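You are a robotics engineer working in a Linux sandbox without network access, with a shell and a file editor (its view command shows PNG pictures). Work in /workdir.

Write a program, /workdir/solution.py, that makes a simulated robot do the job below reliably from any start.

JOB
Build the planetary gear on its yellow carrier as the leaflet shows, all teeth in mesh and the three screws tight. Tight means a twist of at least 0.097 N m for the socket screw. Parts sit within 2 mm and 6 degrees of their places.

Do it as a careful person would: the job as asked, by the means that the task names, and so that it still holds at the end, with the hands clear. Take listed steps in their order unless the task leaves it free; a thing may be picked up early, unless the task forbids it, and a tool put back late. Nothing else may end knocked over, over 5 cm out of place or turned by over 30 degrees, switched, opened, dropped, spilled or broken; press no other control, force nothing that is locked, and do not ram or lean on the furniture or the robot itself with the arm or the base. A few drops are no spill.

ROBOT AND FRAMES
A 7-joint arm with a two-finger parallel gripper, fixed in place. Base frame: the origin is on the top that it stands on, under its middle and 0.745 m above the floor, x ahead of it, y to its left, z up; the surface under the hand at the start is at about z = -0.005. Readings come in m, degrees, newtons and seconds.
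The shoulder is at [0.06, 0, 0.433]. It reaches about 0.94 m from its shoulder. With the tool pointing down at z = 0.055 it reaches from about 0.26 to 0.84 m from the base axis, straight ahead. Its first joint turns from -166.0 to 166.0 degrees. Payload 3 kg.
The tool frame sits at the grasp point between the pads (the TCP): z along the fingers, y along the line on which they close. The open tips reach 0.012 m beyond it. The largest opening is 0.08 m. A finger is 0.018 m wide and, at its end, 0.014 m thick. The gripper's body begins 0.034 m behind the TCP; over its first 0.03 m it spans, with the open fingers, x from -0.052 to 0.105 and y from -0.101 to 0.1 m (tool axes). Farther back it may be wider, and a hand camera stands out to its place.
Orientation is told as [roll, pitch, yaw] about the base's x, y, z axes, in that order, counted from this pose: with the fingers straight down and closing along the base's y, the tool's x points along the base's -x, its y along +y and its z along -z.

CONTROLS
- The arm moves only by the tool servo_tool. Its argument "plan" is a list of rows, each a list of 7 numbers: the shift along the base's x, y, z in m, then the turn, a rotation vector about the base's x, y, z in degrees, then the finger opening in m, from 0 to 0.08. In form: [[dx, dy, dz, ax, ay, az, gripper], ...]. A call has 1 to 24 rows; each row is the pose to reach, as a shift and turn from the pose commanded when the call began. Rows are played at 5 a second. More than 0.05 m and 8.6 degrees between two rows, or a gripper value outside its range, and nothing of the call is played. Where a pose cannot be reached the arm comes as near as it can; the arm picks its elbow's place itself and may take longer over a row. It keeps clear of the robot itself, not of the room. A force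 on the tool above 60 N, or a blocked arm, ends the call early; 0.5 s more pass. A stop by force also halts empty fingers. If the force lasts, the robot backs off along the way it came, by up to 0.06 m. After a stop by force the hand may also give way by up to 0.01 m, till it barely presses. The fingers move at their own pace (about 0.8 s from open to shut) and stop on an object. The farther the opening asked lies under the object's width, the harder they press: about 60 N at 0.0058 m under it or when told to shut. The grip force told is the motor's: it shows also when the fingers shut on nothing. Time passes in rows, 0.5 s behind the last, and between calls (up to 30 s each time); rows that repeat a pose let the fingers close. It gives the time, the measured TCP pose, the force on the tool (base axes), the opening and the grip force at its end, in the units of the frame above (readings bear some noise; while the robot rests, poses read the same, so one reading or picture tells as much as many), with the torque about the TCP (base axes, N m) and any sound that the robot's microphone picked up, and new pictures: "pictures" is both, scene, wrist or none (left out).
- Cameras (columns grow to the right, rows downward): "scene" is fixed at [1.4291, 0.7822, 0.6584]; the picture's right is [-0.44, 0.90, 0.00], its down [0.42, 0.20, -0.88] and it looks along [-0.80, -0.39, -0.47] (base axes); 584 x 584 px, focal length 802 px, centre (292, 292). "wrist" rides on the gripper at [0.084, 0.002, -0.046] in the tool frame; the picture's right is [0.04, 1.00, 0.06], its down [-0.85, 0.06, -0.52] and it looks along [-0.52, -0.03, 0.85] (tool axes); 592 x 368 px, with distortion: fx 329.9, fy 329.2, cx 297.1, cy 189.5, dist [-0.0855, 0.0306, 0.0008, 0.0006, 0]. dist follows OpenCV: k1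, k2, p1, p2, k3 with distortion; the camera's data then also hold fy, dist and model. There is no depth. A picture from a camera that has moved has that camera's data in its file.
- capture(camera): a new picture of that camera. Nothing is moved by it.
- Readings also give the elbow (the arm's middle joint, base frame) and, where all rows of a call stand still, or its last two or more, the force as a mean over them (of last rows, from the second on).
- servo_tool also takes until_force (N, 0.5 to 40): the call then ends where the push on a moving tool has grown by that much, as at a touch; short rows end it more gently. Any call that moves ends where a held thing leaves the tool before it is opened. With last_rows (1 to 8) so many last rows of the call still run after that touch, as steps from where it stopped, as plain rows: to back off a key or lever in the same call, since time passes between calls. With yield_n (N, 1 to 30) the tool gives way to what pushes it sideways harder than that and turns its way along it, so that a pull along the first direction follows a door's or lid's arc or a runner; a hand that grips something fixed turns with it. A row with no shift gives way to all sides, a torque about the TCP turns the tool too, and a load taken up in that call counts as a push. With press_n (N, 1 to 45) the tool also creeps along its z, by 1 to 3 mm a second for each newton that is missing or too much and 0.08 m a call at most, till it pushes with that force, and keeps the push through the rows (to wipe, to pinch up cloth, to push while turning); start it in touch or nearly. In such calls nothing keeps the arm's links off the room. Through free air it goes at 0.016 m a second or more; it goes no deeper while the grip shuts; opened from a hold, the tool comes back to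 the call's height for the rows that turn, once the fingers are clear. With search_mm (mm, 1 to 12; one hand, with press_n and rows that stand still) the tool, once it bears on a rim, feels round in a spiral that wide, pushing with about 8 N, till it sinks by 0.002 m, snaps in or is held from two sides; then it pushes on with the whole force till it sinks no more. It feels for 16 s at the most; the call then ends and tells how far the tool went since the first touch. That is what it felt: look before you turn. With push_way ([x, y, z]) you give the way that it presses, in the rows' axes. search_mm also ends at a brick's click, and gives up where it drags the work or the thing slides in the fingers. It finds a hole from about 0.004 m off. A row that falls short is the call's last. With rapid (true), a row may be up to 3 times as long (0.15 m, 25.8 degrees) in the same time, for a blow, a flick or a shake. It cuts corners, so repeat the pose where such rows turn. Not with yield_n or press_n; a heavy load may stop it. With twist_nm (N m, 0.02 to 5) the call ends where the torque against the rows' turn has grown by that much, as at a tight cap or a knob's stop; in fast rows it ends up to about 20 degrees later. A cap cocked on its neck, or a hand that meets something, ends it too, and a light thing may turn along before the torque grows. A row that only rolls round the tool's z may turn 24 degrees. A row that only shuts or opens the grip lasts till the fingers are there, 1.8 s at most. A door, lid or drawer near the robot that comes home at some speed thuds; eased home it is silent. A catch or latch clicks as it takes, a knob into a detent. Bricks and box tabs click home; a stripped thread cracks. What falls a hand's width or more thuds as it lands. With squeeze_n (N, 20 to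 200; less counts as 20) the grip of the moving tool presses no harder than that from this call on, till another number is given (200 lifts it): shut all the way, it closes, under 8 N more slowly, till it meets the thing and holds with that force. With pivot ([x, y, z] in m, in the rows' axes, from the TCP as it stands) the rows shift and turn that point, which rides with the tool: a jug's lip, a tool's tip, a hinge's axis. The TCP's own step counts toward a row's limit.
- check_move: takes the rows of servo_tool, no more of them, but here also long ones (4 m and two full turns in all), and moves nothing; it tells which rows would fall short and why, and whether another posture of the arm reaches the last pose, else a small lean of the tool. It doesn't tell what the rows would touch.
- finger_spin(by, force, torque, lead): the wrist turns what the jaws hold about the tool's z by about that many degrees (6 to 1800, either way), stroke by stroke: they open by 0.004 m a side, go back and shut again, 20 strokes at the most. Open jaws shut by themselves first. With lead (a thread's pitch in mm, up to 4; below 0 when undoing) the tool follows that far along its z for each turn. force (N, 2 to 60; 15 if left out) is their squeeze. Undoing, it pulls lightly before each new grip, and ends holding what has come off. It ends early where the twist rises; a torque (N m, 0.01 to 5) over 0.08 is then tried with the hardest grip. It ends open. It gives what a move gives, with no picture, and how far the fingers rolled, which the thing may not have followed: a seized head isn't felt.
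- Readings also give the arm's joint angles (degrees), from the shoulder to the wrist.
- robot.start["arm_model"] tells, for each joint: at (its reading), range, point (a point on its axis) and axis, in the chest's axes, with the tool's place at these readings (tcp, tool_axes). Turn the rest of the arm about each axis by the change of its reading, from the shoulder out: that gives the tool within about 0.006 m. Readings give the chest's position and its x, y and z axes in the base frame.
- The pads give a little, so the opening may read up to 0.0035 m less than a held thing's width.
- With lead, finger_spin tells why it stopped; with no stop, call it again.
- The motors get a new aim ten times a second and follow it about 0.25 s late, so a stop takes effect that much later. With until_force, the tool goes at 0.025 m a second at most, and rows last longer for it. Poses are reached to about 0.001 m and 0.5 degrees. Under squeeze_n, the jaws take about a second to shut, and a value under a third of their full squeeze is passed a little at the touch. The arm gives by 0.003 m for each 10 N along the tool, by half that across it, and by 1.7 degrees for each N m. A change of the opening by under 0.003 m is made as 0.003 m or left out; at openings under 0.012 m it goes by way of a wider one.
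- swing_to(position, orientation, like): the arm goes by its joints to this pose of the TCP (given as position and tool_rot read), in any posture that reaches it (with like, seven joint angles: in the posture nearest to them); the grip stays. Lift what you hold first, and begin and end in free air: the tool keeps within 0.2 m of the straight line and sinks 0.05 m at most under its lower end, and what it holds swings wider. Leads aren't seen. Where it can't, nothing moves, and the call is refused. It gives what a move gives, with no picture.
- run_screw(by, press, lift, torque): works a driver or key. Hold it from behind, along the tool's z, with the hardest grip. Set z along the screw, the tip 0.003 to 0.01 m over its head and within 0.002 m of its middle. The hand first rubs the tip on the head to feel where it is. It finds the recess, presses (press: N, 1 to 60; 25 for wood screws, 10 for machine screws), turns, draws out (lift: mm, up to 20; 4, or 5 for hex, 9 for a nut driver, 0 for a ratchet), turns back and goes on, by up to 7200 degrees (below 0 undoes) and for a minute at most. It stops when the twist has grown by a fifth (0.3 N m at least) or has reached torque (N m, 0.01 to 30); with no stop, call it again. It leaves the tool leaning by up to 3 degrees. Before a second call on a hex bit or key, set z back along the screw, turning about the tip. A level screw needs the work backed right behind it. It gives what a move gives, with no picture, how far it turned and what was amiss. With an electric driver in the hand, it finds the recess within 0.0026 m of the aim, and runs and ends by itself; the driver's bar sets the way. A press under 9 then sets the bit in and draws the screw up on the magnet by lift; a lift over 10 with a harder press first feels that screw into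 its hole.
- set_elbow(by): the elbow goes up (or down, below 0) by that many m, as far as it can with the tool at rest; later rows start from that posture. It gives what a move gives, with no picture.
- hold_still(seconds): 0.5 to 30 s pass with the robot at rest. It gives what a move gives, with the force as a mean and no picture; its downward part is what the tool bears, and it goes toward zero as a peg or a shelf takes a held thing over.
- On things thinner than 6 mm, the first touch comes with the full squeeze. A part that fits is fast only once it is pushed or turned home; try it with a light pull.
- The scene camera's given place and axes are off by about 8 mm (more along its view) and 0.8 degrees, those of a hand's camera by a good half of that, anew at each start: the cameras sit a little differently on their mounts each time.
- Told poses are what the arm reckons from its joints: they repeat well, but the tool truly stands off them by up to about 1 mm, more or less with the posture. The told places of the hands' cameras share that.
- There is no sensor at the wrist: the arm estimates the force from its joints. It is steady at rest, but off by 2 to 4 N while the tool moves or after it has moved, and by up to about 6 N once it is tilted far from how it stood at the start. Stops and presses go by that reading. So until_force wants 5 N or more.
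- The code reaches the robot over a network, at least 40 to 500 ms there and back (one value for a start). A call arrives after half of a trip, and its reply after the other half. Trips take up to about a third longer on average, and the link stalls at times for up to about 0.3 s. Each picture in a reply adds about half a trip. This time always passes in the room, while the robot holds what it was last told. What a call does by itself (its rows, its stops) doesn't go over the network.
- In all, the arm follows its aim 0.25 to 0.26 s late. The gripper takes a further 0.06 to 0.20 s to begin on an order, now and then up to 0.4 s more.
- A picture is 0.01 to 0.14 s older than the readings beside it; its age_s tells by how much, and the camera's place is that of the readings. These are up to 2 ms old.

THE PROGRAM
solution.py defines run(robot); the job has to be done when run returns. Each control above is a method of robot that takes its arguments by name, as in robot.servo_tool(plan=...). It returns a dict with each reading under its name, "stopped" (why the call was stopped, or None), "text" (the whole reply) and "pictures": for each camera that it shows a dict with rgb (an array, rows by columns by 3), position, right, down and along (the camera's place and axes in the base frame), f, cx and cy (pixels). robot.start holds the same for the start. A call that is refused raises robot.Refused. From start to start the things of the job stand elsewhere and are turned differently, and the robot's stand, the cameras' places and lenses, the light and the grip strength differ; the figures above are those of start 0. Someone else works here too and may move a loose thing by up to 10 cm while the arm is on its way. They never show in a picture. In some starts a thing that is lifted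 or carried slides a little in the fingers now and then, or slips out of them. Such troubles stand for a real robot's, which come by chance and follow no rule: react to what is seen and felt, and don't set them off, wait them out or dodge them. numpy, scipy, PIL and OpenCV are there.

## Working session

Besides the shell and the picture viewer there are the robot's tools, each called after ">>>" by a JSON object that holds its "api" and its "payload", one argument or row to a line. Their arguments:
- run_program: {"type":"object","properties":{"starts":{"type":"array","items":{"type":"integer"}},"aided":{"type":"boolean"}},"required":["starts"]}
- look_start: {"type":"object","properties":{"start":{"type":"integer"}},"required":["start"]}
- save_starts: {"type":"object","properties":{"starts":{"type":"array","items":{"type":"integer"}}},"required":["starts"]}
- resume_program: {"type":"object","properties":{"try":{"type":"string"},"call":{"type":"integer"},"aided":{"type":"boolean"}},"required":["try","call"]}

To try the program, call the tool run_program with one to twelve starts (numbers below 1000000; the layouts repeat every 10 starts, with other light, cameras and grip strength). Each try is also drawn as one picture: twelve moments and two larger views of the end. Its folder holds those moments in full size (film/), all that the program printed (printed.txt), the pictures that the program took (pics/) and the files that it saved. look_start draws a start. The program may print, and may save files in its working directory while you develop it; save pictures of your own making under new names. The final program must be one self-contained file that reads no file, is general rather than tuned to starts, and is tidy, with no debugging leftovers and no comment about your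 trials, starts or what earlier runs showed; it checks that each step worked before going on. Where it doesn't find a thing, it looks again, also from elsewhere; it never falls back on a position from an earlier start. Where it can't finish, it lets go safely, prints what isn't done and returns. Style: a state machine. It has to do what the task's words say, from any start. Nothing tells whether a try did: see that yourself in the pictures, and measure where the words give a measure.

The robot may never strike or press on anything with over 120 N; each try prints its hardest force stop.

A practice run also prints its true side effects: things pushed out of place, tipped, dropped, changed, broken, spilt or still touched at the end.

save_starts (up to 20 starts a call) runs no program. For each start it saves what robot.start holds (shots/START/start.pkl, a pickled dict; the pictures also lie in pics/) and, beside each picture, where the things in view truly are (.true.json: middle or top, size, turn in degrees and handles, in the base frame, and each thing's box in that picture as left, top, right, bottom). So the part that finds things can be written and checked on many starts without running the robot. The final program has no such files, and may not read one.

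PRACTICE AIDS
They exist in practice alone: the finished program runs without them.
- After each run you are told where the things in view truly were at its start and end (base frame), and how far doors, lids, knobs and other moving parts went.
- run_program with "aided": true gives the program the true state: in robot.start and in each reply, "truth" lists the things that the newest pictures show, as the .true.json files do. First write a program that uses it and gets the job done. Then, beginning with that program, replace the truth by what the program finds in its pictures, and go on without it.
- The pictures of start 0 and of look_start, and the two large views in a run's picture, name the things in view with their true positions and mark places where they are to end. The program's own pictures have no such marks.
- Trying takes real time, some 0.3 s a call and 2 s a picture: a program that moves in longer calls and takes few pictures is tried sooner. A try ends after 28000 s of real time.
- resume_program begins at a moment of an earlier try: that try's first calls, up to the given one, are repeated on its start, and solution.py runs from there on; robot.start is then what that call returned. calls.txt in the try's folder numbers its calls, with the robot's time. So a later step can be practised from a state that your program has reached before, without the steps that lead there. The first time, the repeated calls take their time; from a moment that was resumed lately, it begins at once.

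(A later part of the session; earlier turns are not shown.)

View /workdir/v/m.png

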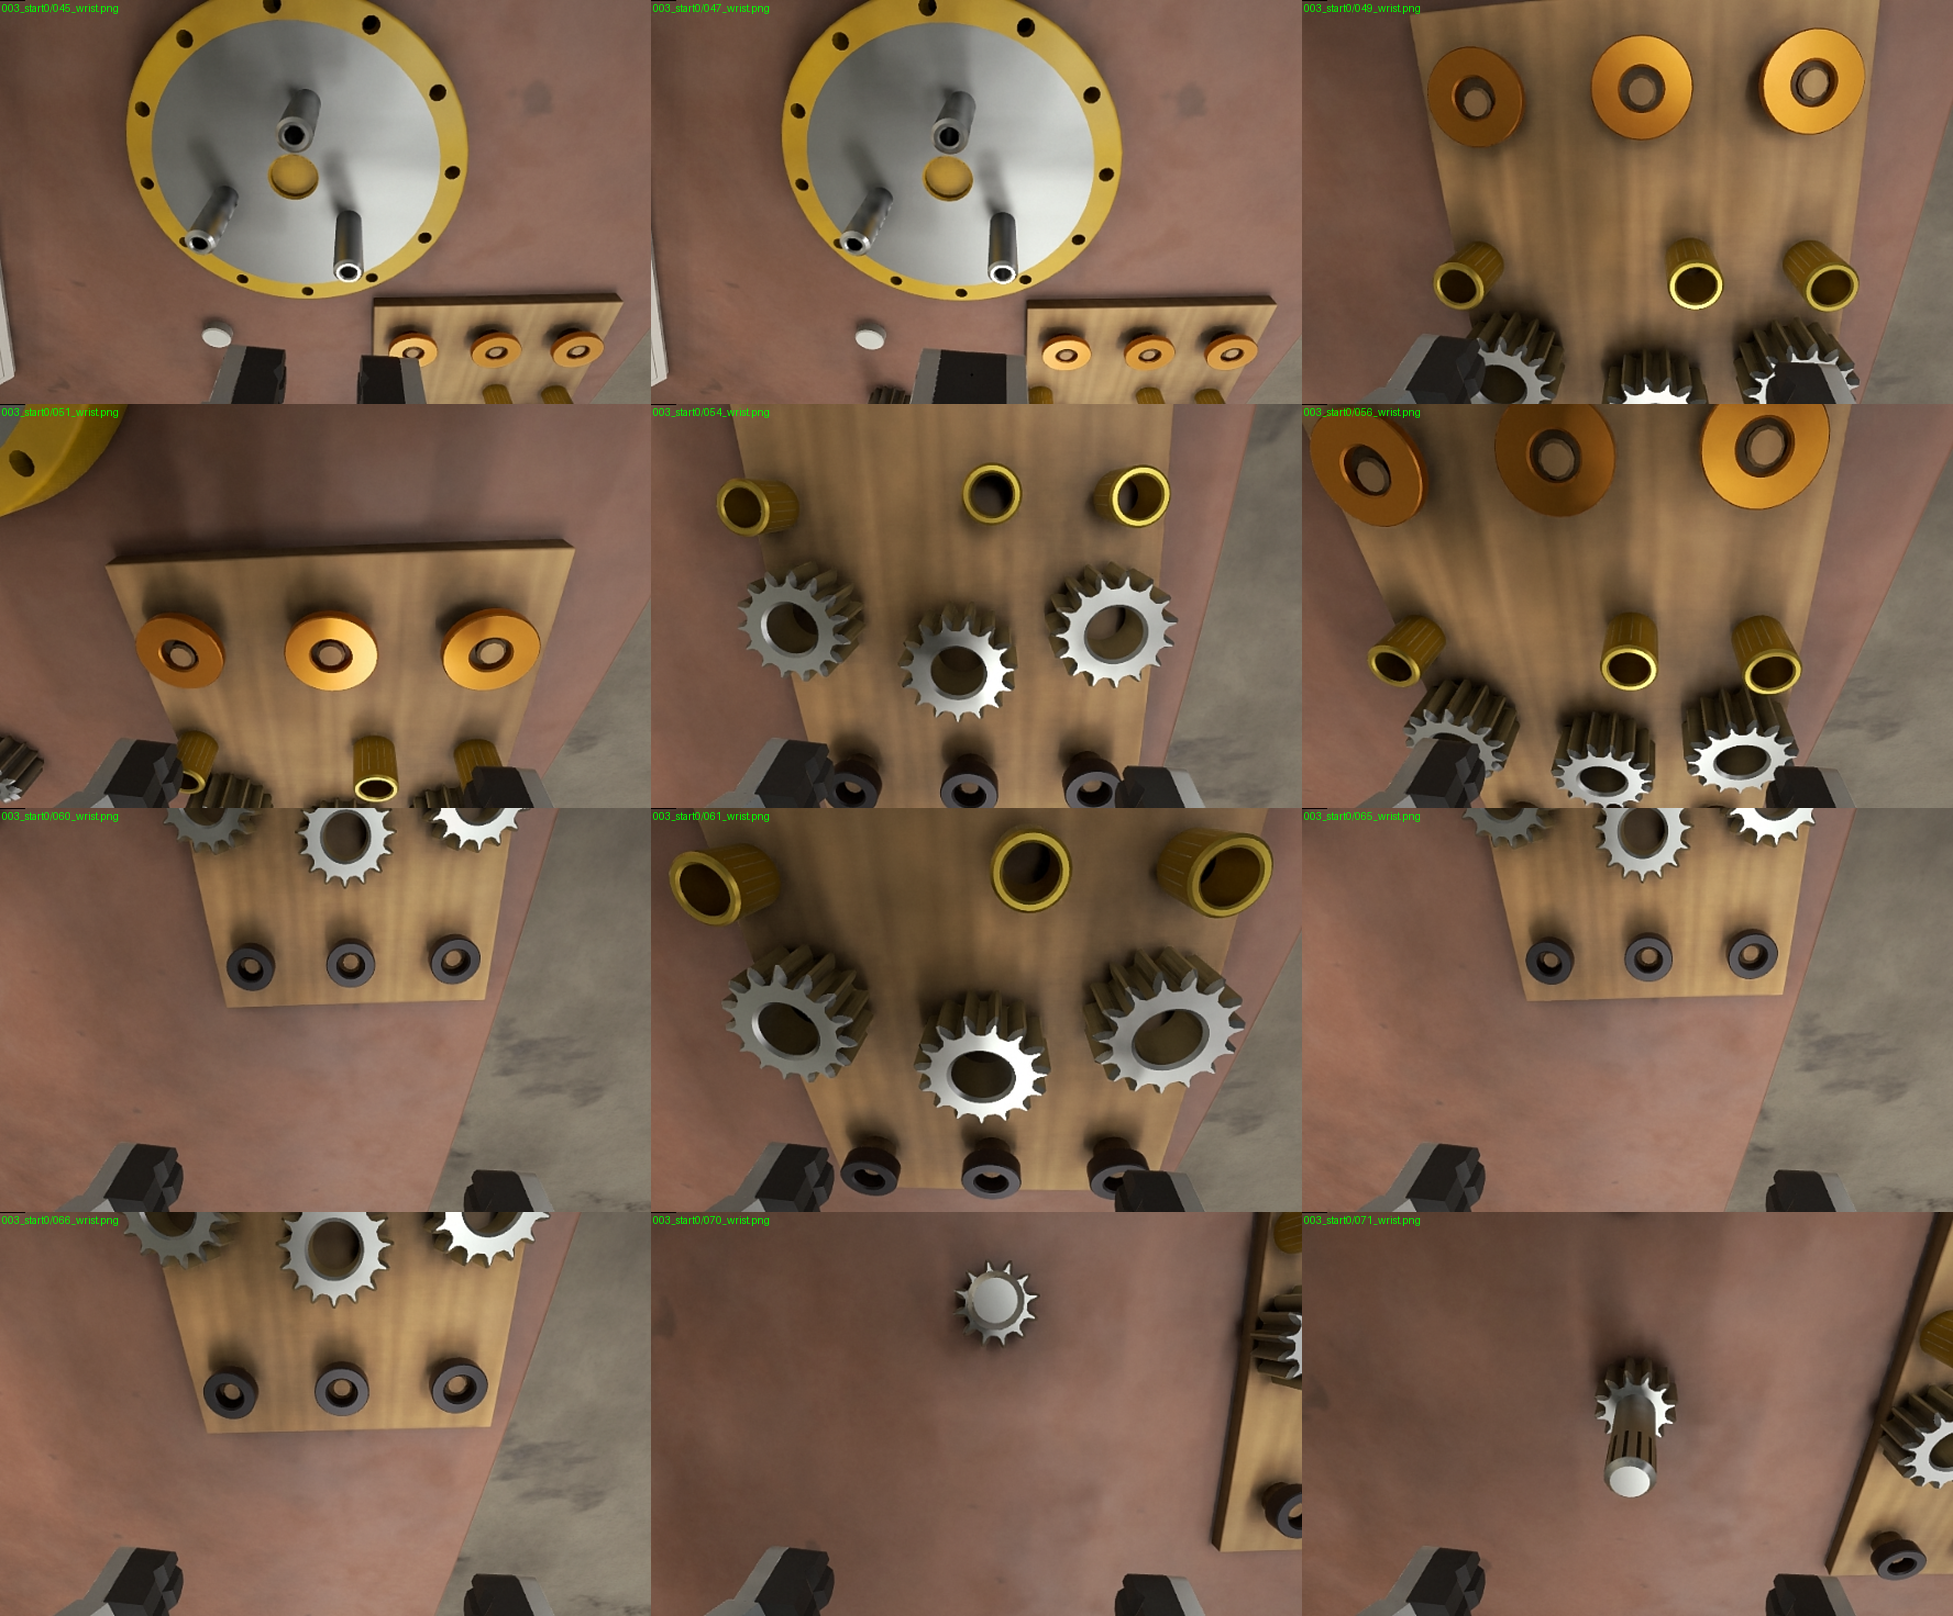

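View /workdir/v/m2.png

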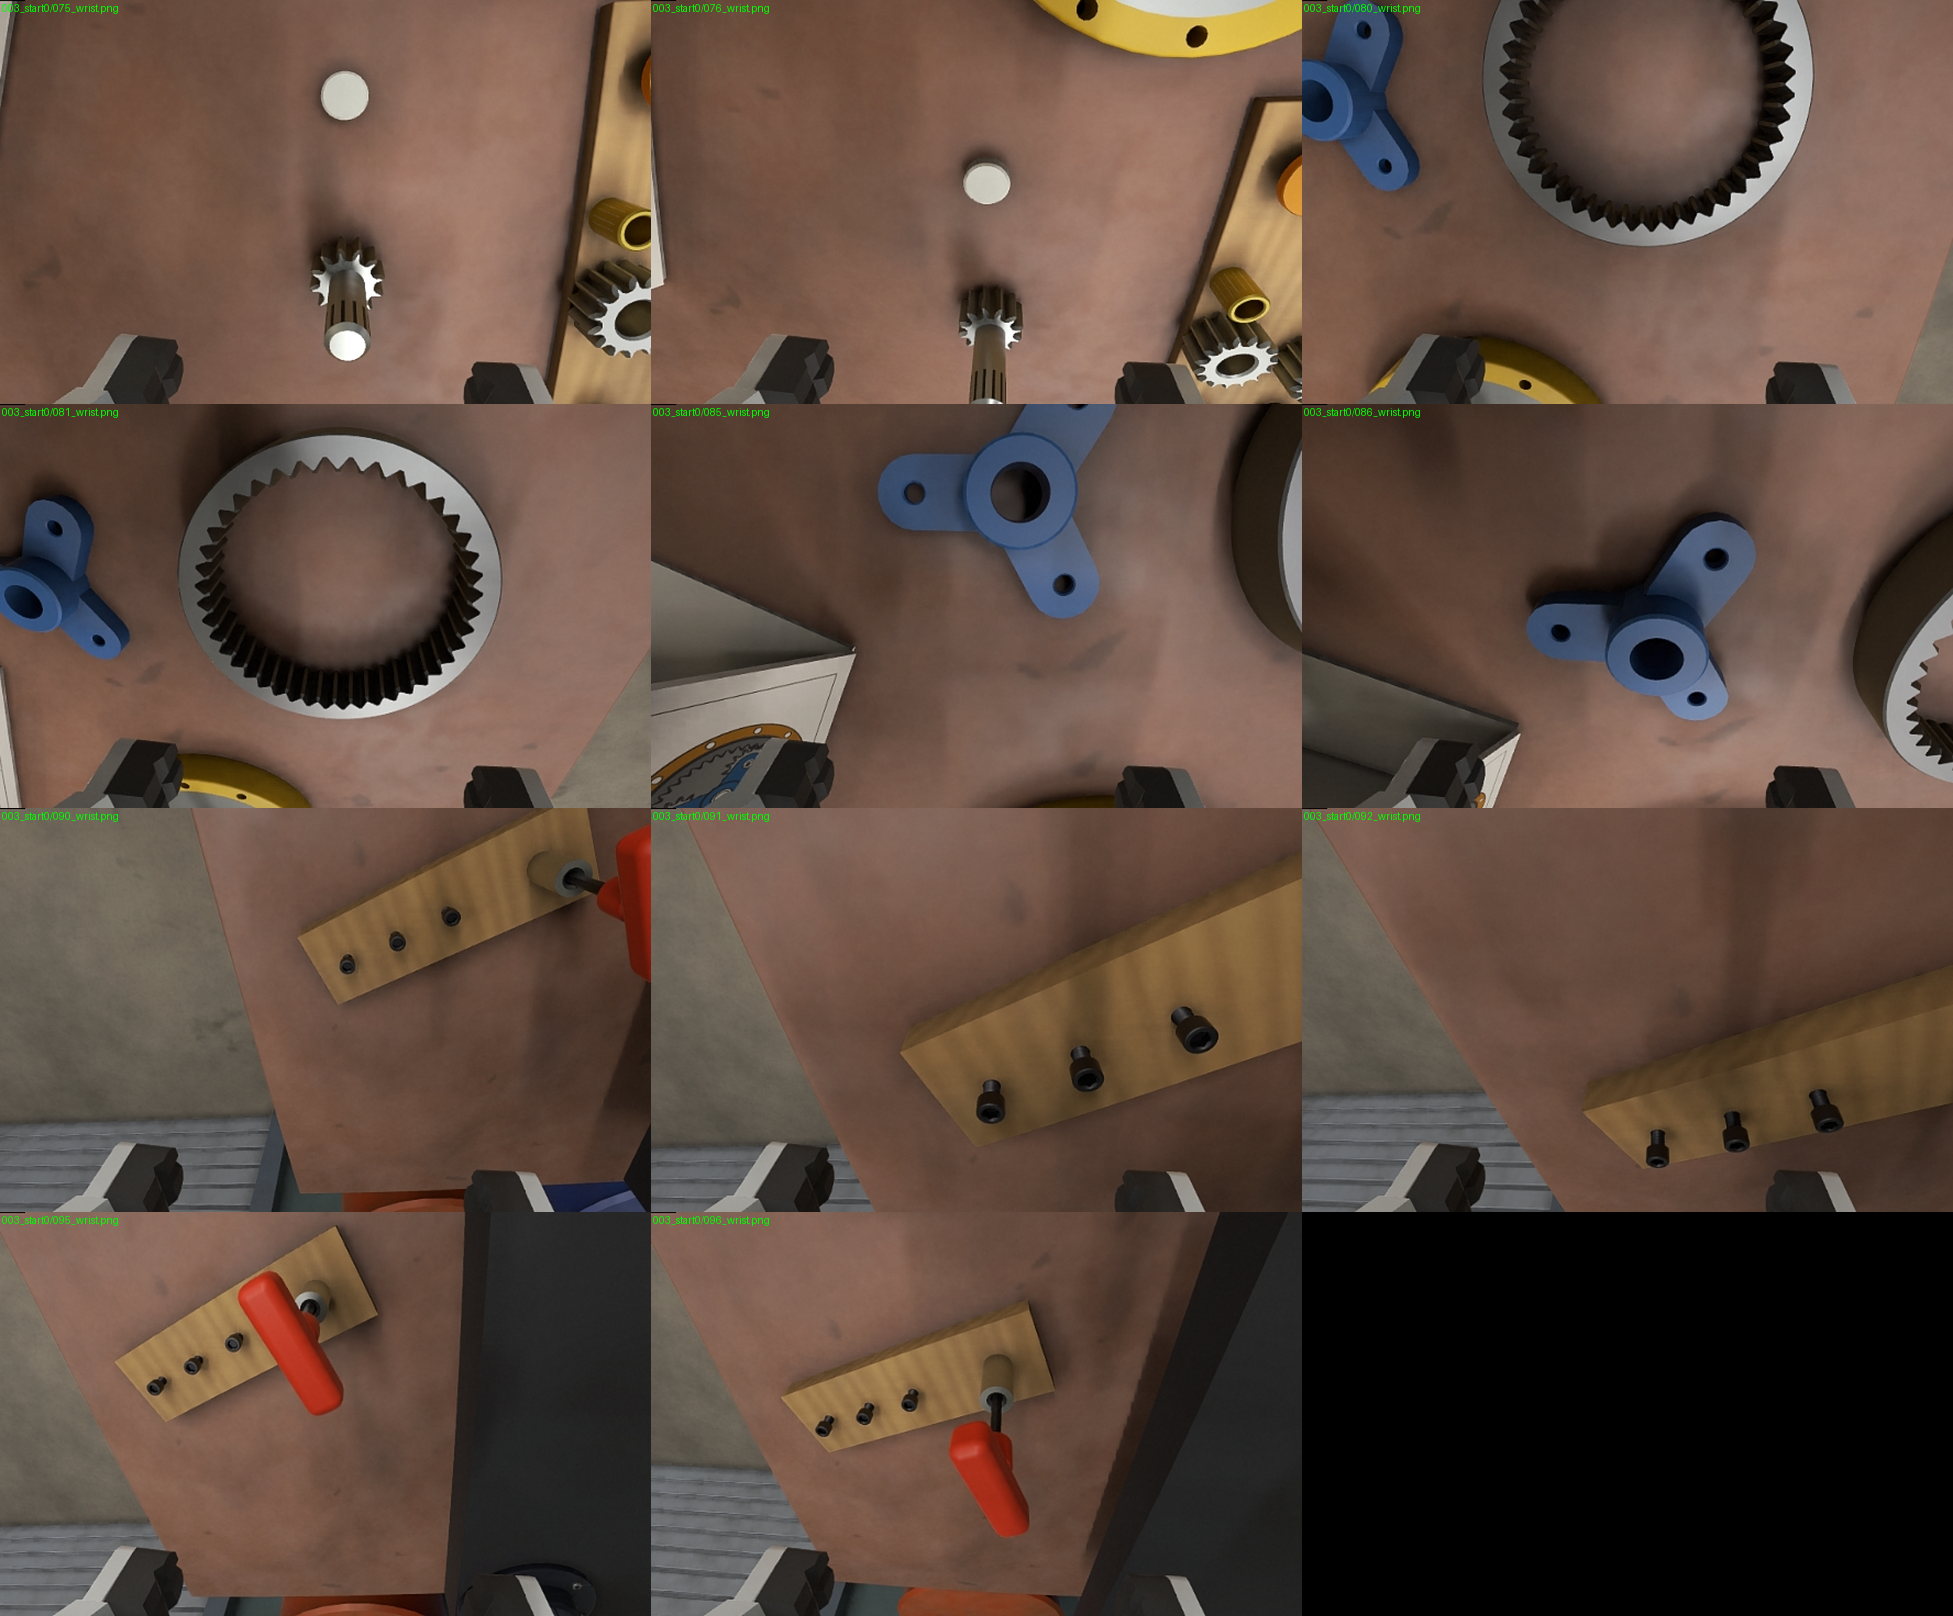

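```bash
mkdir -p /workdir/dev && cd /workdir && cat > dev/g0.py <<'EOF'
import numpy as np, cv2, pickle
from scipy.spatial.transform import Rotation as Rot
from scipy.optimize import least_squares
class Cam:
    def __init__(s,pic,corr=np.zeros(6)):
        s.pic=pic; s.rgb=pic['rgb']
        R=np.array([pic['right'],pic['down'],pic['along']]).T
        R=Rot.from_matrix(R).as_matrix()
        s.p=np.array(pic['position'])+R@corr[:3]; s.R=R@Rot.from_rotvec(corr[3:6]).as_matrix()
        s.K=np.array([[pic['f'],0,pic['cx']],[0,pic.get('fy',pic['f']),pic['cy']],[0,0,1.]]); s.d=np.array(pic.get('dist',np.zeros(5)),float)
        if len(corr)>6:
            s.K[0,0]*=1+corr[6]; s.K[1,1]*=1+corr[7]; s.K[0,2]+=corr[8]; s.K[1,2]+=corr[9]; s.d=s.d+np.r_[corr[10],0,0,0,0]
    def proj(s,P):
        P=np.asarray(P,float); q=(P-s.p)@s.R; x=q[...,0]/q[...,2]; y=q[...,1]/q[...,2]; r=x*x+y*y; k1,k2,p1,p2,k3=s.d
        g=1+k1*r+k2*r*r+k3*r**3
        return np.stack([s.K[0,0]*(x*g+2*p1*x*y+p2*(r+2*x*x))+s.K[0,2],s.K[1,1]*(y*g+p1*(r+2*y*y)+2*p2*x*y)+s.K[1,2]],-1)
    def ray(s,uv):
        n=cv2.undistortPointsIter(np.asarray(uv,float).reshape(-1,1,2),s.K,s.d,None,None,(3,30,1e-9)).reshape(-1,2)
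        return np.c_[n,np.ones(len(n))]@s.R.T
    def at(s,uv,z):
        d=s.ray(uv); return s.p+d*((z-s.p[2])/d[:,2:])
    def rect(s,c,z,half,res):
        a=np.arange(-half,half+res/2,res); X,Y=np.meshgrid(c[0]+a,c[1]-a)
        uv=s.proj(np.stack([X,Y,np.full_like(X,z)],-1)).astype(np.float32)
        return cv2.remap(s.rgb,uv[...,0],uv[...,1],cv2.INTER_CUBIC)
def blobs(rgb):
    g=rgb[...,0].astype(np.float32)
    bg=cv2.morphologyEx(g,cv2.MORPH_CLOSE,cv2.getStructuringElement(2,(27,27)))
    m=(g<0.55*bg).astype(np.uint8)
    n,l,st,c=cv2.connectedComponentsWithStats(m)
    return np.array([c[i] for i in range(1,n) if 15<st[i,4]<600 and st[i,4]>0.65*st[i,2]*st[i,3] and st[i,1]>0 and st[i,1]+st[i,3]<367])
def tri(cams,uvs):
    A=np.zeros((3,3));b=np.zeros(3)
    for c,uv in zip(cams,uvs):
        d=c.ray(uv)[0]; d/=np.linalg.norm(d); M=np.eye(3)-np.outer(d,d); A+=M;b+=M@c.p
    P=np.linalg.solve(A,b); return P,[np.round(c.proj(P)-uv,1) for c,uv in zip(cams,uvs)]
if __name__=='__main__':
    np.set_printoptions(precision=4,suppress=True,linewidth=150)
    log=pickle.load(open('runs/003_start0/log.pkl','rb'))
    pics=[r['pictures']['wrist'] for n,r in log if n in('car','fing')]
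    obs=[]
    for i,p in enumerate(pics):
        c=Cam(p); b=blobs(p['rgb']); P=c.at(b,0.017)[:,:2]
        best=None; rng=np.random.default_rng(0)
        for t in range(3000):
            q=P[rng.choice(len(P),3,replace=False)]
            x=np.linalg.lstsq(np.c_[2*q,np.ones(3)],(q**2).sum(1),rcond=None)[0]; r=np.sqrt(x[2]+x[0]**2+x[1]**2)
            if not .06<r<.1: continue
            k=abs(np.linalg.norm(P-x[:2],axis=1)-r)<.001
            if best is None or k.sum()>best[0].sum(): best=(k,x[:2],r)
        k,cc,r=best; a=np.degrees(np.arctan2(*(P[k]-cc).T[::-1]))
        if i==0: a0=np.median(a%30)
        print(i,k.sum(),cc,r,np.median(a%30))
        j=np.round((a-a0)/30); ok=abs(a-a0-30*j)<2
        obs.append((j[ok],b[k][ok]))
    def res(x,per=False):
        out=[]
        for i,(p,(j,uv)) in enumerate(zip(pics,obs)):
            a=x[4]+np.radians(30*j); P=np.c_[x[0]+x[3]*np.cos(a),x[1]+x[3]*np.sin(a),np.full(len(a),x[2])]
            out.append((Cam(p,x[5:]).proj(P)-uv))
        return out if per else np.concatenate(out).ravel()
    for n in (11,6):
        s=least_squares(res,np.r_[cc,0.017,r,np.radians(a0),np.zeros(n)],loss='soft_l1',f_scale=0.3,x_scale='jac')
        print(s.x, np.std(s.fun))
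    for o in res(s.x,True): print(o.mean(0),o.std(0))
    np.save('dev/cal0.npy',s.x)
EOF
python3 dev/g0.py
```

```text
0 11 [0.437  0.2569] 0.07246190986622796 6.0480009155168375
1 12 [0.4373 0.2562] 0.07280341423709126 6.0795391662559854
2 12 [0.437 0.255] 0.0723560593593439 6.059544590123096
3 11 [0.437  0.2571] 0.072461130212036 6.045334547818939
4 9 [0.4356 0.2574] 0.07254059208509167 5.99663304690472
5 11 [0.4345 0.2564] 0.07244178743999122 6.056543380213313
6 12 [0.4348 0.2552] 0.07247392265557158 6.01046758159098
7 7 [0.438  0.2576] 0.07219996777359527 6.096133192956074
8 6 [0.4373 0.2585] 0.07271850853532419 6.017803986038321
9 7 [0.4374 0.2562] 0.07277850514385378 5.957771759302789
10 12 [0.4358 0.2572] 0.07205467715187755 6.113164380317766
11 12 [0.4371 0.2574] 0.07209300012599029 6.094031192145977
12 12 [0.436  0.2572] 0.07234212524282632 6.122676940048468
13 12 [0.4365 0.2584] 0.07183360779886255 6.0703032843899365
14 10 [0.4368 0.2567] 0.0725539013473019 6.125649927544686
15 10 [0.4368 0.2572] 0.07219375189386641 6.01385282390936
16 10 [0.4365 0.2568] 0.07211955661905027 6.130181971500448
[ 0.4359  0.2557  0.016   0.0736  0.1069 -0.0018 -0.0021 -0.003  -0.0033  0.0001 -0.0002  0.0008  0.002  -0.9412 -0.4537 -0.0014] 0.25772789245905203
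[ 0.4359  0.2557  0.016   0.0735  0.1066 -0.0016 -0.0019 -0.0028 -0.0039  0.0022  0.0001] 0.2682921377712476
[0.1402 0.0153] [0.0881 0.1177]
[ 0.011  -0.2687] [0.1214 0.0729]
[-0.0875  0.0249] [0.1405 0.1342]
[0.1736 0.1149] [0.1178 0.0886]
[0.044 0.094] [0.1589 0.1327]
[ 0.0041 -0.1581] [0.1237 0.0721]
[0.0499 0.0378] [0.1095 0.1541]
[-0.4676 -0.0586] [0.0992 0.0914]
[-0.3658 -0.0325] [0.2787 0.1159]
[0.2116 0.2504] [0.0991 0.0635]
[ 0.2228 -0.2245] [0.0963 0.1021]
[-0.158  0.149] [0.0713 0.0821]
[-0.1849 -0.1547] [0.173  0.1203]
[-0.733  -0.2121] [0.329  0.2941]
[-0.0081  0.506 ] [0.0702 0.1118]
[0.3726 0.0505] [0.0655 0.1734]
[0.1629 0.0818] [0.133  0.1186]
```

```bash
cd /workdir && sed -i "s/0,pic\['cx'\]\]/0,pic['cx']-.5]/; s/pic\['cy'\]\]/pic['cy']-.5]/" dev/g0.py && python3 dev/g0.py | sed -n 18,19p && cat > dev/g1.py <<'EOF'
import sys; sys.path.insert(0,'dev')
from g0 import *
from scipy import ndimage as ndi
np.set_printoptions(precision=2,suppress=True,linewidth=150)
log=pickle.load(open('runs/003_start0/log.pkl','rb')); X=np.load('dev/cal0.npy')
cams={}
for n,r in log: cams.setdefault(n,[]).append(Cam(r['pictures']['wrist'],X[5:]))
def fit(cs,x,name,w=0.0012,sign=0):
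    x=np.array(x,float); a=np.linspace(0,2*np.pi,72,endpoint=False); u=np.c_[np.cos(a),np.sin(a)]
    for it in range(5):
        obs=[]
        t=np.linspace(-w,w,41)*(1 if it<3 else .6)
        for c in cs:
            P=x[:2]+u[:,None]*(x[3]+t)[None,:,None]; uv=c.proj(np.dstack([P,np.full(P.shape[:2],x[2])])).astype(np.float32)
            im=cv2.remap(cv2.GaussianBlur(c.rgb.astype(np.float32),(0,0),.6),uv[...,0],uv[...,1],cv2.INTER_CUBIC)
            g=ndi.gaussian_filter1d(im,2,axis=1,order=1); g=np.linalg.norm(g,axis=2) if not sign else sign*g.sum(2)
            k=g.argmax(1); q=uv[np.arange(72),k]; ok=(k>1)&(k<39)&(q>3).all(1)&(q<[588,364]).all(1)
            if ok.sum()>3: obs.append((c,q[ok]))
        s=least_squares(lambda x:np.concatenate([np.linalg.norm(c.at(q,x[2])[:,:2]-x[:2],axis=1)-x[3] for c,q in obs]),x,loss='cauchy',f_scale=.0002)
        x=s.x
    print(name,x*1000,'dia %.2f'%(x[3]*2000),'res %.2f'%(np.median(abs(s.fun))*1000),len(s.fun)); return x
if __name__=='__main__':
    C=cams['car']
    fit(C,[*X[:3],.080],'outer',.003)
    fit(C,[*X[:3],.068],'grey',.003)
    fit(C,[*X[:3],.0115],'pocket',.002)
    fit(C,[X[0]+X[3]*np.cos(X[4]),X[1]+X[3]*np.sin(X[4]),X[2],.003],'hole')
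    ims=[C[1].rect(X[:2],z,.05,.0002) for z in (0.016,0.05,0.055)]
    T=cams['washer']+cams['bearing']+cams['planet']
    fit(T[:2]+T[3:4],[.555,.387,.017,.016],'washer',.002)
    fit(T[:2]+T[3:4],[.555,.387,.017,.007],'washer in',.002,1)
    fit(T[:4]+T[5:6],[.617,.409,.025,.007],'bearing in',.0015,1)
    fit(T[:4]+T[5:6],[.617,.409,.025,.009],'bearing out',.0015,-1)
    fit(T[2:]+cams['collar'],[.68,.40,.025,.011],'planet in',.002,1)
    fit(T[4:]+cams['collar'],[.742,.406,.021,.0125],'collar',.002,1)
    fit(cams['button'],[.577,.196,.003,.0105],'button',.002,-1)
    fit(cams['sun']+cams['button'][:1],[.663,.203,.061,.006],'suntop',.002,-1)
    fit(cams['ring'],[.216,.34,.02,.066],'ring',.002,-1)
    fit(cams['keeper'],[.226,.187,.018,.009],'keeper in',.008,1)
    ims+=[T[2].rect([.68,.40],.025,.025,.0001),cams['sun'][0].rect([.663,.203],.018,.025,.0001),cams['ring'][1].rect([.216,.34],.02,.075,.0003),cams['keeper'][0].rect([.226,.187],.002,.05,.0002),cams['keeper'][1].rect([.226,.187],.002,.05,.0002),cams['screw'][1].rect([.04,.42],.03,.05,.0002)]
    from PIL import Image
    Image.fromarray(np.vstack([np.hstack(ims[i:i+3]) for i in (0,3,6)])).save('v/m.png')
EOF
python3 dev/g1.py
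```

```text
[ 0.4359  0.2557  0.016   0.0736  0.1069 -0.0018 -0.0021 -0.003  -0.0033  0.0001 -0.0002  0.0008  0.002  -0.4412  0.0463 -0.0014] 0.25772789211790775
[ 0.4359  0.2557  0.016   0.0736  0.1066 -0.0017 -0.0019 -0.0028 -0.0026  0.001   0.    ] 0.264495306274245
outer [435.91 255.75  15.39  80.05] dia 160.09 res 0.17 909
grey [435.87 255.77  16.12  67.65] dia 135.29 res 0.10 973
pocket [435.85 255.74  15.91  11.92] dia 23.83 res 0.18 1080
hole [509.02 263.56  16.01   3.33] dia 6.65 res 0.15 1080
washer [554.47 387.05  16.74  15.41] dia 30.82 res 0.06 199
washer in [554.46 387.08  16.72   7.25] dia 14.51 res 0.07 216
bearing in [616.9  408.97  24.73   7.15] dia 14.30 res 0.13 360
bearing out [616.87 408.96  24.75   8.7 ] dia 17.39 res 0.10 360
planet in [679.86 400.02  24.59  11.03] dia 22.06 res 0.13 399
collar [741.05 406.53  20.54  12.94] dia 25.88 res 0.17 287
button [577.07 196.42   1.64  10.61] dia 21.22 res 0.06 144
suntop [662.66 203.34  60.58   6.36] dia 12.72 res 0.11 216
ring [216.   339.92  20.38  65.21] dia 130.42 res 0.11 120
keeper in [222.72 191.22  22.84  12.45] dia 24.90 res 1.44 143
```

View /workdir/v/m.png

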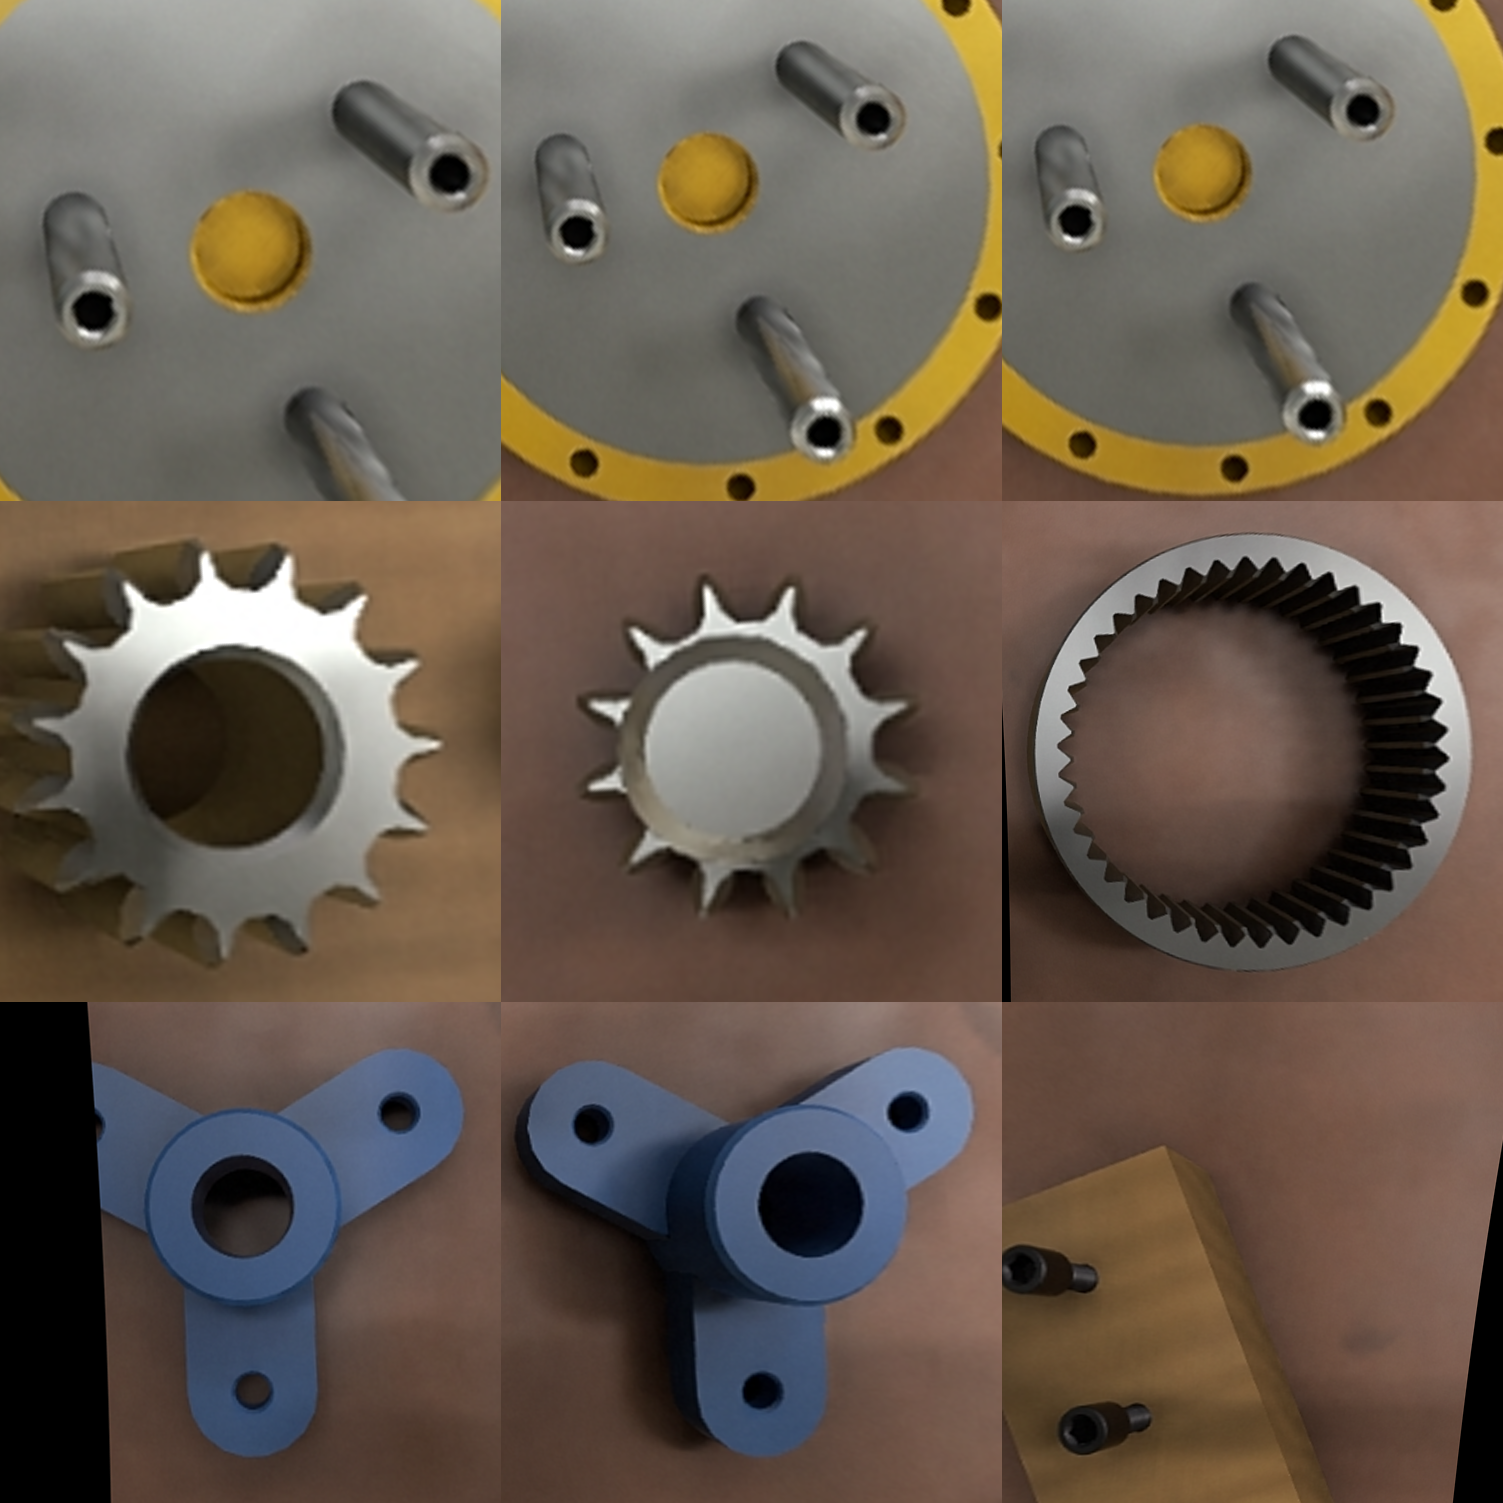

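```bash
cd /workdir && cat > dev/g2.py <<'EOF'
import sys; sys.path.insert(0,'dev')
from g1 import *
C=cams['car']
for a in (51,171,291):
    a=np.radians(a); x=fit(C,[X[0]+.0354*np.cos(a),X[1]+.0354*np.sin(a),.054,.0034],'pinhole',.0012,1); d=x[:2]-X[:2]; print(np.hypot(*d)*1000,np.degrees(np.arctan2(d[1],d[0])-X[4]))
K=cams['keeper']
for u in ((400,110),(253,388)):
    fit(K,[.226+(u[0]-250)*.0002,.187-(u[1]-250)*.0002,.004,.004],'keephole',.0012,1)
fit(K,[.226,.195,.018,.009],'keepbore',.002,1)
fit(K,[.226,.195,.018,.016],'keephub',.001)
S=cams['screw']+cams['key']
def T(cs,uv,name):
    P,r=tri(cs,np.array(uv)/1.1); print(name,P*1000,np.abs(r).max()); return P
for n,uv in enumerate(([(347,159),(339,305),(356,356),(156,175),(172,218)],[(397,135),(436,274),(434,339),(192,154),(213,205)],[(452,110),(549,232),(527,318),(233,131),(258,192)])):
    P=T(S,uv,'screw'); fit(S,[*P,.0047],'screwtop',.001,1)
T([S[0],S[1],S[2],S[3],S[4]],[(298,129),(250,245),(282,303),(114,150),(130,185)],'blockc1')
T([S[0],S[1],S[3],S[4]],[(338,196),(324,339),(166,209),(178,240)],'blockc2')
T([S[3],S[4]],[(378,102),(403,178)],'blockc3')
T([S[0],S[3],S[4]],[(573,70),(311,96),(345,187)],'tube')
T([S[3],S[4]],[(289,133),(337,270)],'handle')
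# sun gear top, planet tips
def harm(c,ctr,z,N,rs):
    a=np.linspace(0,2*np.pi,720,endpoint=False); out=[]
    for r in rs:
        uv=c.proj(np.c_[ctr[0]+r*np.cos(a),ctr[1]+r*np.sin(a),np.full(720,z)]).astype(np.float32)
        g=cv2.remap(c.rgb[...,2],uv[None,:,0],uv[None,:,1],1)[0].astype(float)
        h=(g*np.exp(1j*N*a)).mean(); out.append((r*1000,abs(h),np.degrees(np.angle(h))/N))
    return np.array(out).T
print(harm(cams['bearing'][0],[.67986,.40002],.0246,15,np.arange(.015,.024,.001)))
print(harm(cams['sun'][0],[.66266,.20334],.018,12,np.arange(.011,.020,.001)))
print(harm(cams['ring'][1],[.216,.33992],.0204,42,np.arange(.052,.062,.001)))
from PIL import Image
ims=[cams['sun'][1].rect([.66266,.20334],z,.025,.0001) for z in (.014,.017,.020)]
for im in ims:
    cv2.circle(im,(250,250),120,(0,255,0));cv2.circle(im,(250,250),170,(0,255,0))
f=[cv2.resize(c.rgb[290:,a:a+156],(1002//2,250),interpolation=cv2.INTER_CUBIC) for c,a in ((cams['fing'][0],160),(cams['fing'][0],290),(cams['sun'][1],50))]
f=[(255*(x/255)**.5).astype(np.uint8) for x in f]
Image.fromarray(np.vstack([np.hstack(ims),np.hstack(f)])).save('v/m.png')
for i in range(20):
    d=pickle.load(open(f'shots/{i}/start.pkl','rb')); c=Cam(d['pictures']['wrist']); R=Rot.from_euler('xyz',d['tool_rot'],degrees=True).as_matrix()@np.diag([-1,1,-1])
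    print(i,(c.p-d['position'])@R*1000,c.R[:,2]@R,'tcp px',c.proj(d['position']),'tip',c.proj(d['position']+R[:,2]*.012),'nadir',c.proj(c.p-[0,0,1]),c.d[:2])
EOF
python3 dev/g2.py
```

```text
pinhole [458.35 283.57  54.39   3.5 ] dia 7.01 res 0.23 1080
35.765114333025885 44.97259281776803
pinhole [400.68 261.27  53.99   3.37] dia 6.75 res 0.19 864
35.628776598325565 164.96755305829674
pinhole [448.82 222.47  54.03   3.26] dia 6.53 res 0.23 1056
35.69548638944089 -74.86311233439532
keephole [255.43 214.57   4.05   4.01] dia 8.01 res 0.10 144
keephole [226.68 159.89   4.13   3.77] dia 7.54 res 0.10 144
keepbore [225.03 195.32  18.03   9.02] dia 18.04 res 0.06 144
keephub [225.04 195.31  18.11  16.43] dia 32.85 res 0.06 144
screw [-10.64 416.84  25.13] 2.9
screwtop [-10.37 417.05  25.31   5.77] dia 11.55 res 0.25 344
screw [  2.24 383.43  25.26] 2.5
screwtop [  2.31 383.47  25.15   5.67] dia 11.33 res 0.31 358
screw [ 15.15 349.6   25.42] 1.3
screwtop [ 15.15 349.77  25.2    5.59] dia 11.17 res 0.26 354
blockc1 [  8.66 449.1   11.2 ] 0.8
blockc2 [-46.94 428.55  10.4 ] 1.1
blockc3 [ 19.23 254.07  10.4 ] 0.5
tube [ 36.94 292.1   46.6 ] 0.6
handle [ 38.18 294.49 108.61] 0.1
[[15.   16.   17.   18.   19.   20.   21.   22.   23.  ]
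 [ 1.24 12.4  17.76 19.47 13.11  7.52  3.66  1.71  0.75]
 [ 2.25  3.54  4.57  4.27  4.09  4.11  2.94  3.6   1.83]]
[[ 11.    12.    13.    14.    15.    16.    17.    18.    19.  ]
 [  0.44   0.39  32.32  23.42  15.97   7.77   1.31   0.61   0.58]
 [  4.66  -6.98  14.81  14.78  14.83  14.82  -1.51 -14.75 -13.7 ]]
[[52.   53.   54.   55.   56.   57.   58.   59.   60.   61.   62.  ]
 [ 3.19  5.3   5.6  19.1  35.37 36.77 23.59  0.4   0.13  0.07  0.08]
 [ 2.31  2.21  2.17  2.31  2.35  2.36  2.37  2.28 -1.22 -1.07 -0.04]]
0 [ 84.09   3.35 -46.45] [-0.52 -0.03  0.85] tcp px [282.83 371.07] tip [286.78 331.12] nadir [319.96  -4.96] [-0.09  0.03]
1 [ 91.98   2.22 -51.44] [-0.55  0.05  0.83] tcp px [286.44 353.96] tip [283.37 315.65] nadir [256.6  -54.33] [-0.11  0.03]
2 [ 91.11  -0.48 -50.86] [-0.54 -0.07  0.84] tcp px [342.08 344.37] tip [338.97 309.74] nadir [306.24 -21.4 ] [-0.11  0.03]
3 [ 84.5   1.4 -45. ] [-0.54 -0.07  0.84] tcp px [307.76 358.91] tip [309.7  318.53] nadir [324.55 -27.07] [-0.09  0.02]
4 [ 88.21  -5.51 -49.86] [-0.63 -0.01  0.78] tcp px [345.63 325.8 ] tip [340.1  287.16] nadir [ 281.79 -100.36] [-0.11  0.04]
5 [ 90.2  -0.7 -45.1] [-0.63 -0.05  0.77] tcp px [341.55 354.25] tip [340.15 311.36] nadir [ 323.42 -109.91] [-0.07  0.01]
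6 [ 92.9   6.6 -50.4] [-0.62 -0.06  0.78] tcp px [284.55 322.62] tip [289.34 288.32] nadir [338.09 -67.05] [-0.1   0.03]
7 [ 83.61   4.13 -45.79] [-0.51 -0.01  0.86] tcp px [284.55 390.83] tip [287.99 345.98] nadir [316.48 -25.3 ] [-0.08  0.02]
8 [ 86.7  -0.1 -45. ] [-0.51  0.03  0.86] tcp px [308.79 372.98] tip [305.69 333.7 ] nadir [280.22  -1.8 ] [-0.11  0.04]
9 [ 86.89   6.01 -49.66] [-0.61 -0.01  0.79] tcp px [297.78 345.23] tip [295.74 305.94] nadir [279.06 -76.51] [-0.11  0.04]
10 [ 89.88  -0.27 -45.74] [-0.58  0.05  0.81] tcp px [271.02 349.49] tip [271.26 312.55] nadir [274.5  -32.55] [-0.11  0.05]
11 [ 85.7   3.2 -47.6] [-0.52  0.    0.85] tcp px [253.66 381.08] tip [259.45 336.2 ] nadir [310.43 -57.37] [-0.1   0.02]
12 [ 87.   -3.6 -45.2] [-0.5  -0.04  0.86] tcp px [337.31 384.83] tip [333.74 345.64] nadir [301.67  14.36] [-0.1   0.03]
13 [ 88.5  -0.1 -48.5] [-0.6   0.05  0.79] tcp px [271.28 339.42] tip [275.05 300.18] nadir [313.86 -78.64] [-0.08  0.01]
14 [ 91.6    0.36 -46.4 ] [-0.51 -0.04  0.86] tcp px [339.89 414.19] tip [337.58 371.3 ] nadir [315.79 -18.68] [-0.14  0.04]
15 [ 90.4  -4.6 -45.8] [-0.53 -0.01  0.85] tcp px [317.75 372.75] tip [316.28 334.01] nadir [301.38 -14.82] [-0.1  0. ]
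16 [ 91.6    2.51 -50.7 ] [-0.62  0.04  0.79] tcp px [263.41 310.03] tip [266.24 275.4 ] nadir [298.31 -76.71] [-0.08  0.02]
17 [ 83.29   6.86 -46.21] [-0.61 -0.03  0.79] tcp px [277.55 309.93] tip [280.52 275.5 ] nadir [309.13 -41.18] [-0.1   0.03]
18 [ 88.9    2.32 -46.9 ] [-0.61 -0.01  0.79] tcp px [296.14 325.3 ] tip [293.22 289.36] nadir [266.21 -61.31] [-0.14  0.04]
19 [ 87.39   3.15 -49.6 ] [-0.63 -0.    0.78] tcp px [284.02 304.19] tip [287.15 270.28] nadir [319.73 -67.53] [-0.08  0.03]
```

View /workdir/v/m.png

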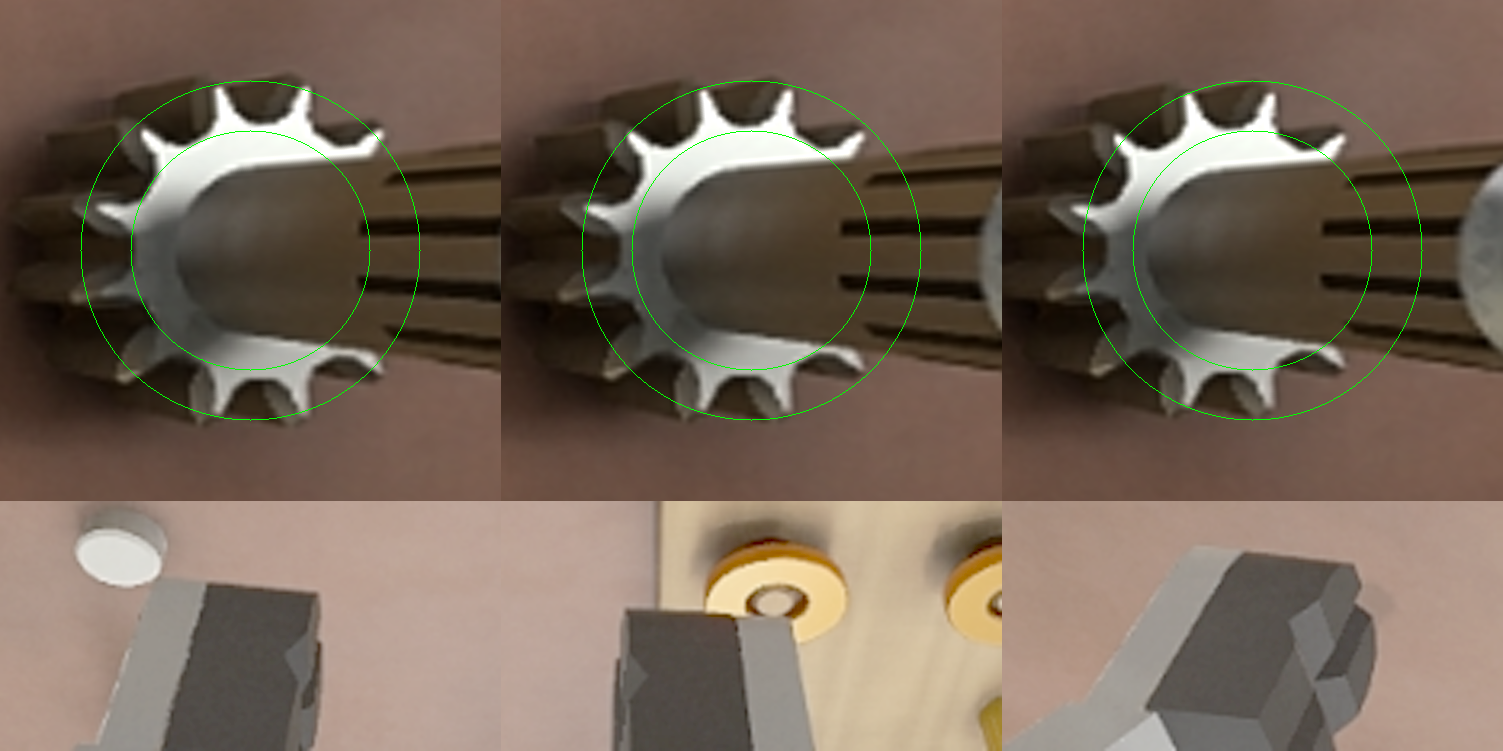

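```bash
cd /workdir && cat > dev/g3.py <<'EOF'
import sys,json; sys.path.insert(0,'dev')
from g0 import *
from PIL import Image
ims=[]
for i in (0,1,2,13,4,5,6,17,18,9):
    d=pickle.load(open(f'shots/{i}/start.pkl','rb')); c=Cam(d['pictures']['scene'])
    t=json.load(open(f'shots/{i}/pics/000_scene.true.json'))['things']
    m=np.mean([x['centre'] for x in t if x['name'][:4] in('ring','sun ')],0)
    im=c.rect(m,0.0,.55,.0025)
    px=lambda p:(int((p[0]-m[0]+.55)/.0025),int((m[1]-p[1]+.55)/.0025))
    for r in (.01,.2,.78): cv2.circle(im,px([.06,0]),int(r/.0025),(0,255,0))
    cv2.putText(im,str(i),(5,20),0,.7,(0,255,0),2)
    ims.append(im)
ims+=[ims[0]*0]*2
Image.fromarray(np.vstack([np.hstack(ims[i:i+4]) for i in (0,4,8)])).save('v/m.png')
EOF
python3 dev/g3.py
```

```text
(no output)
```

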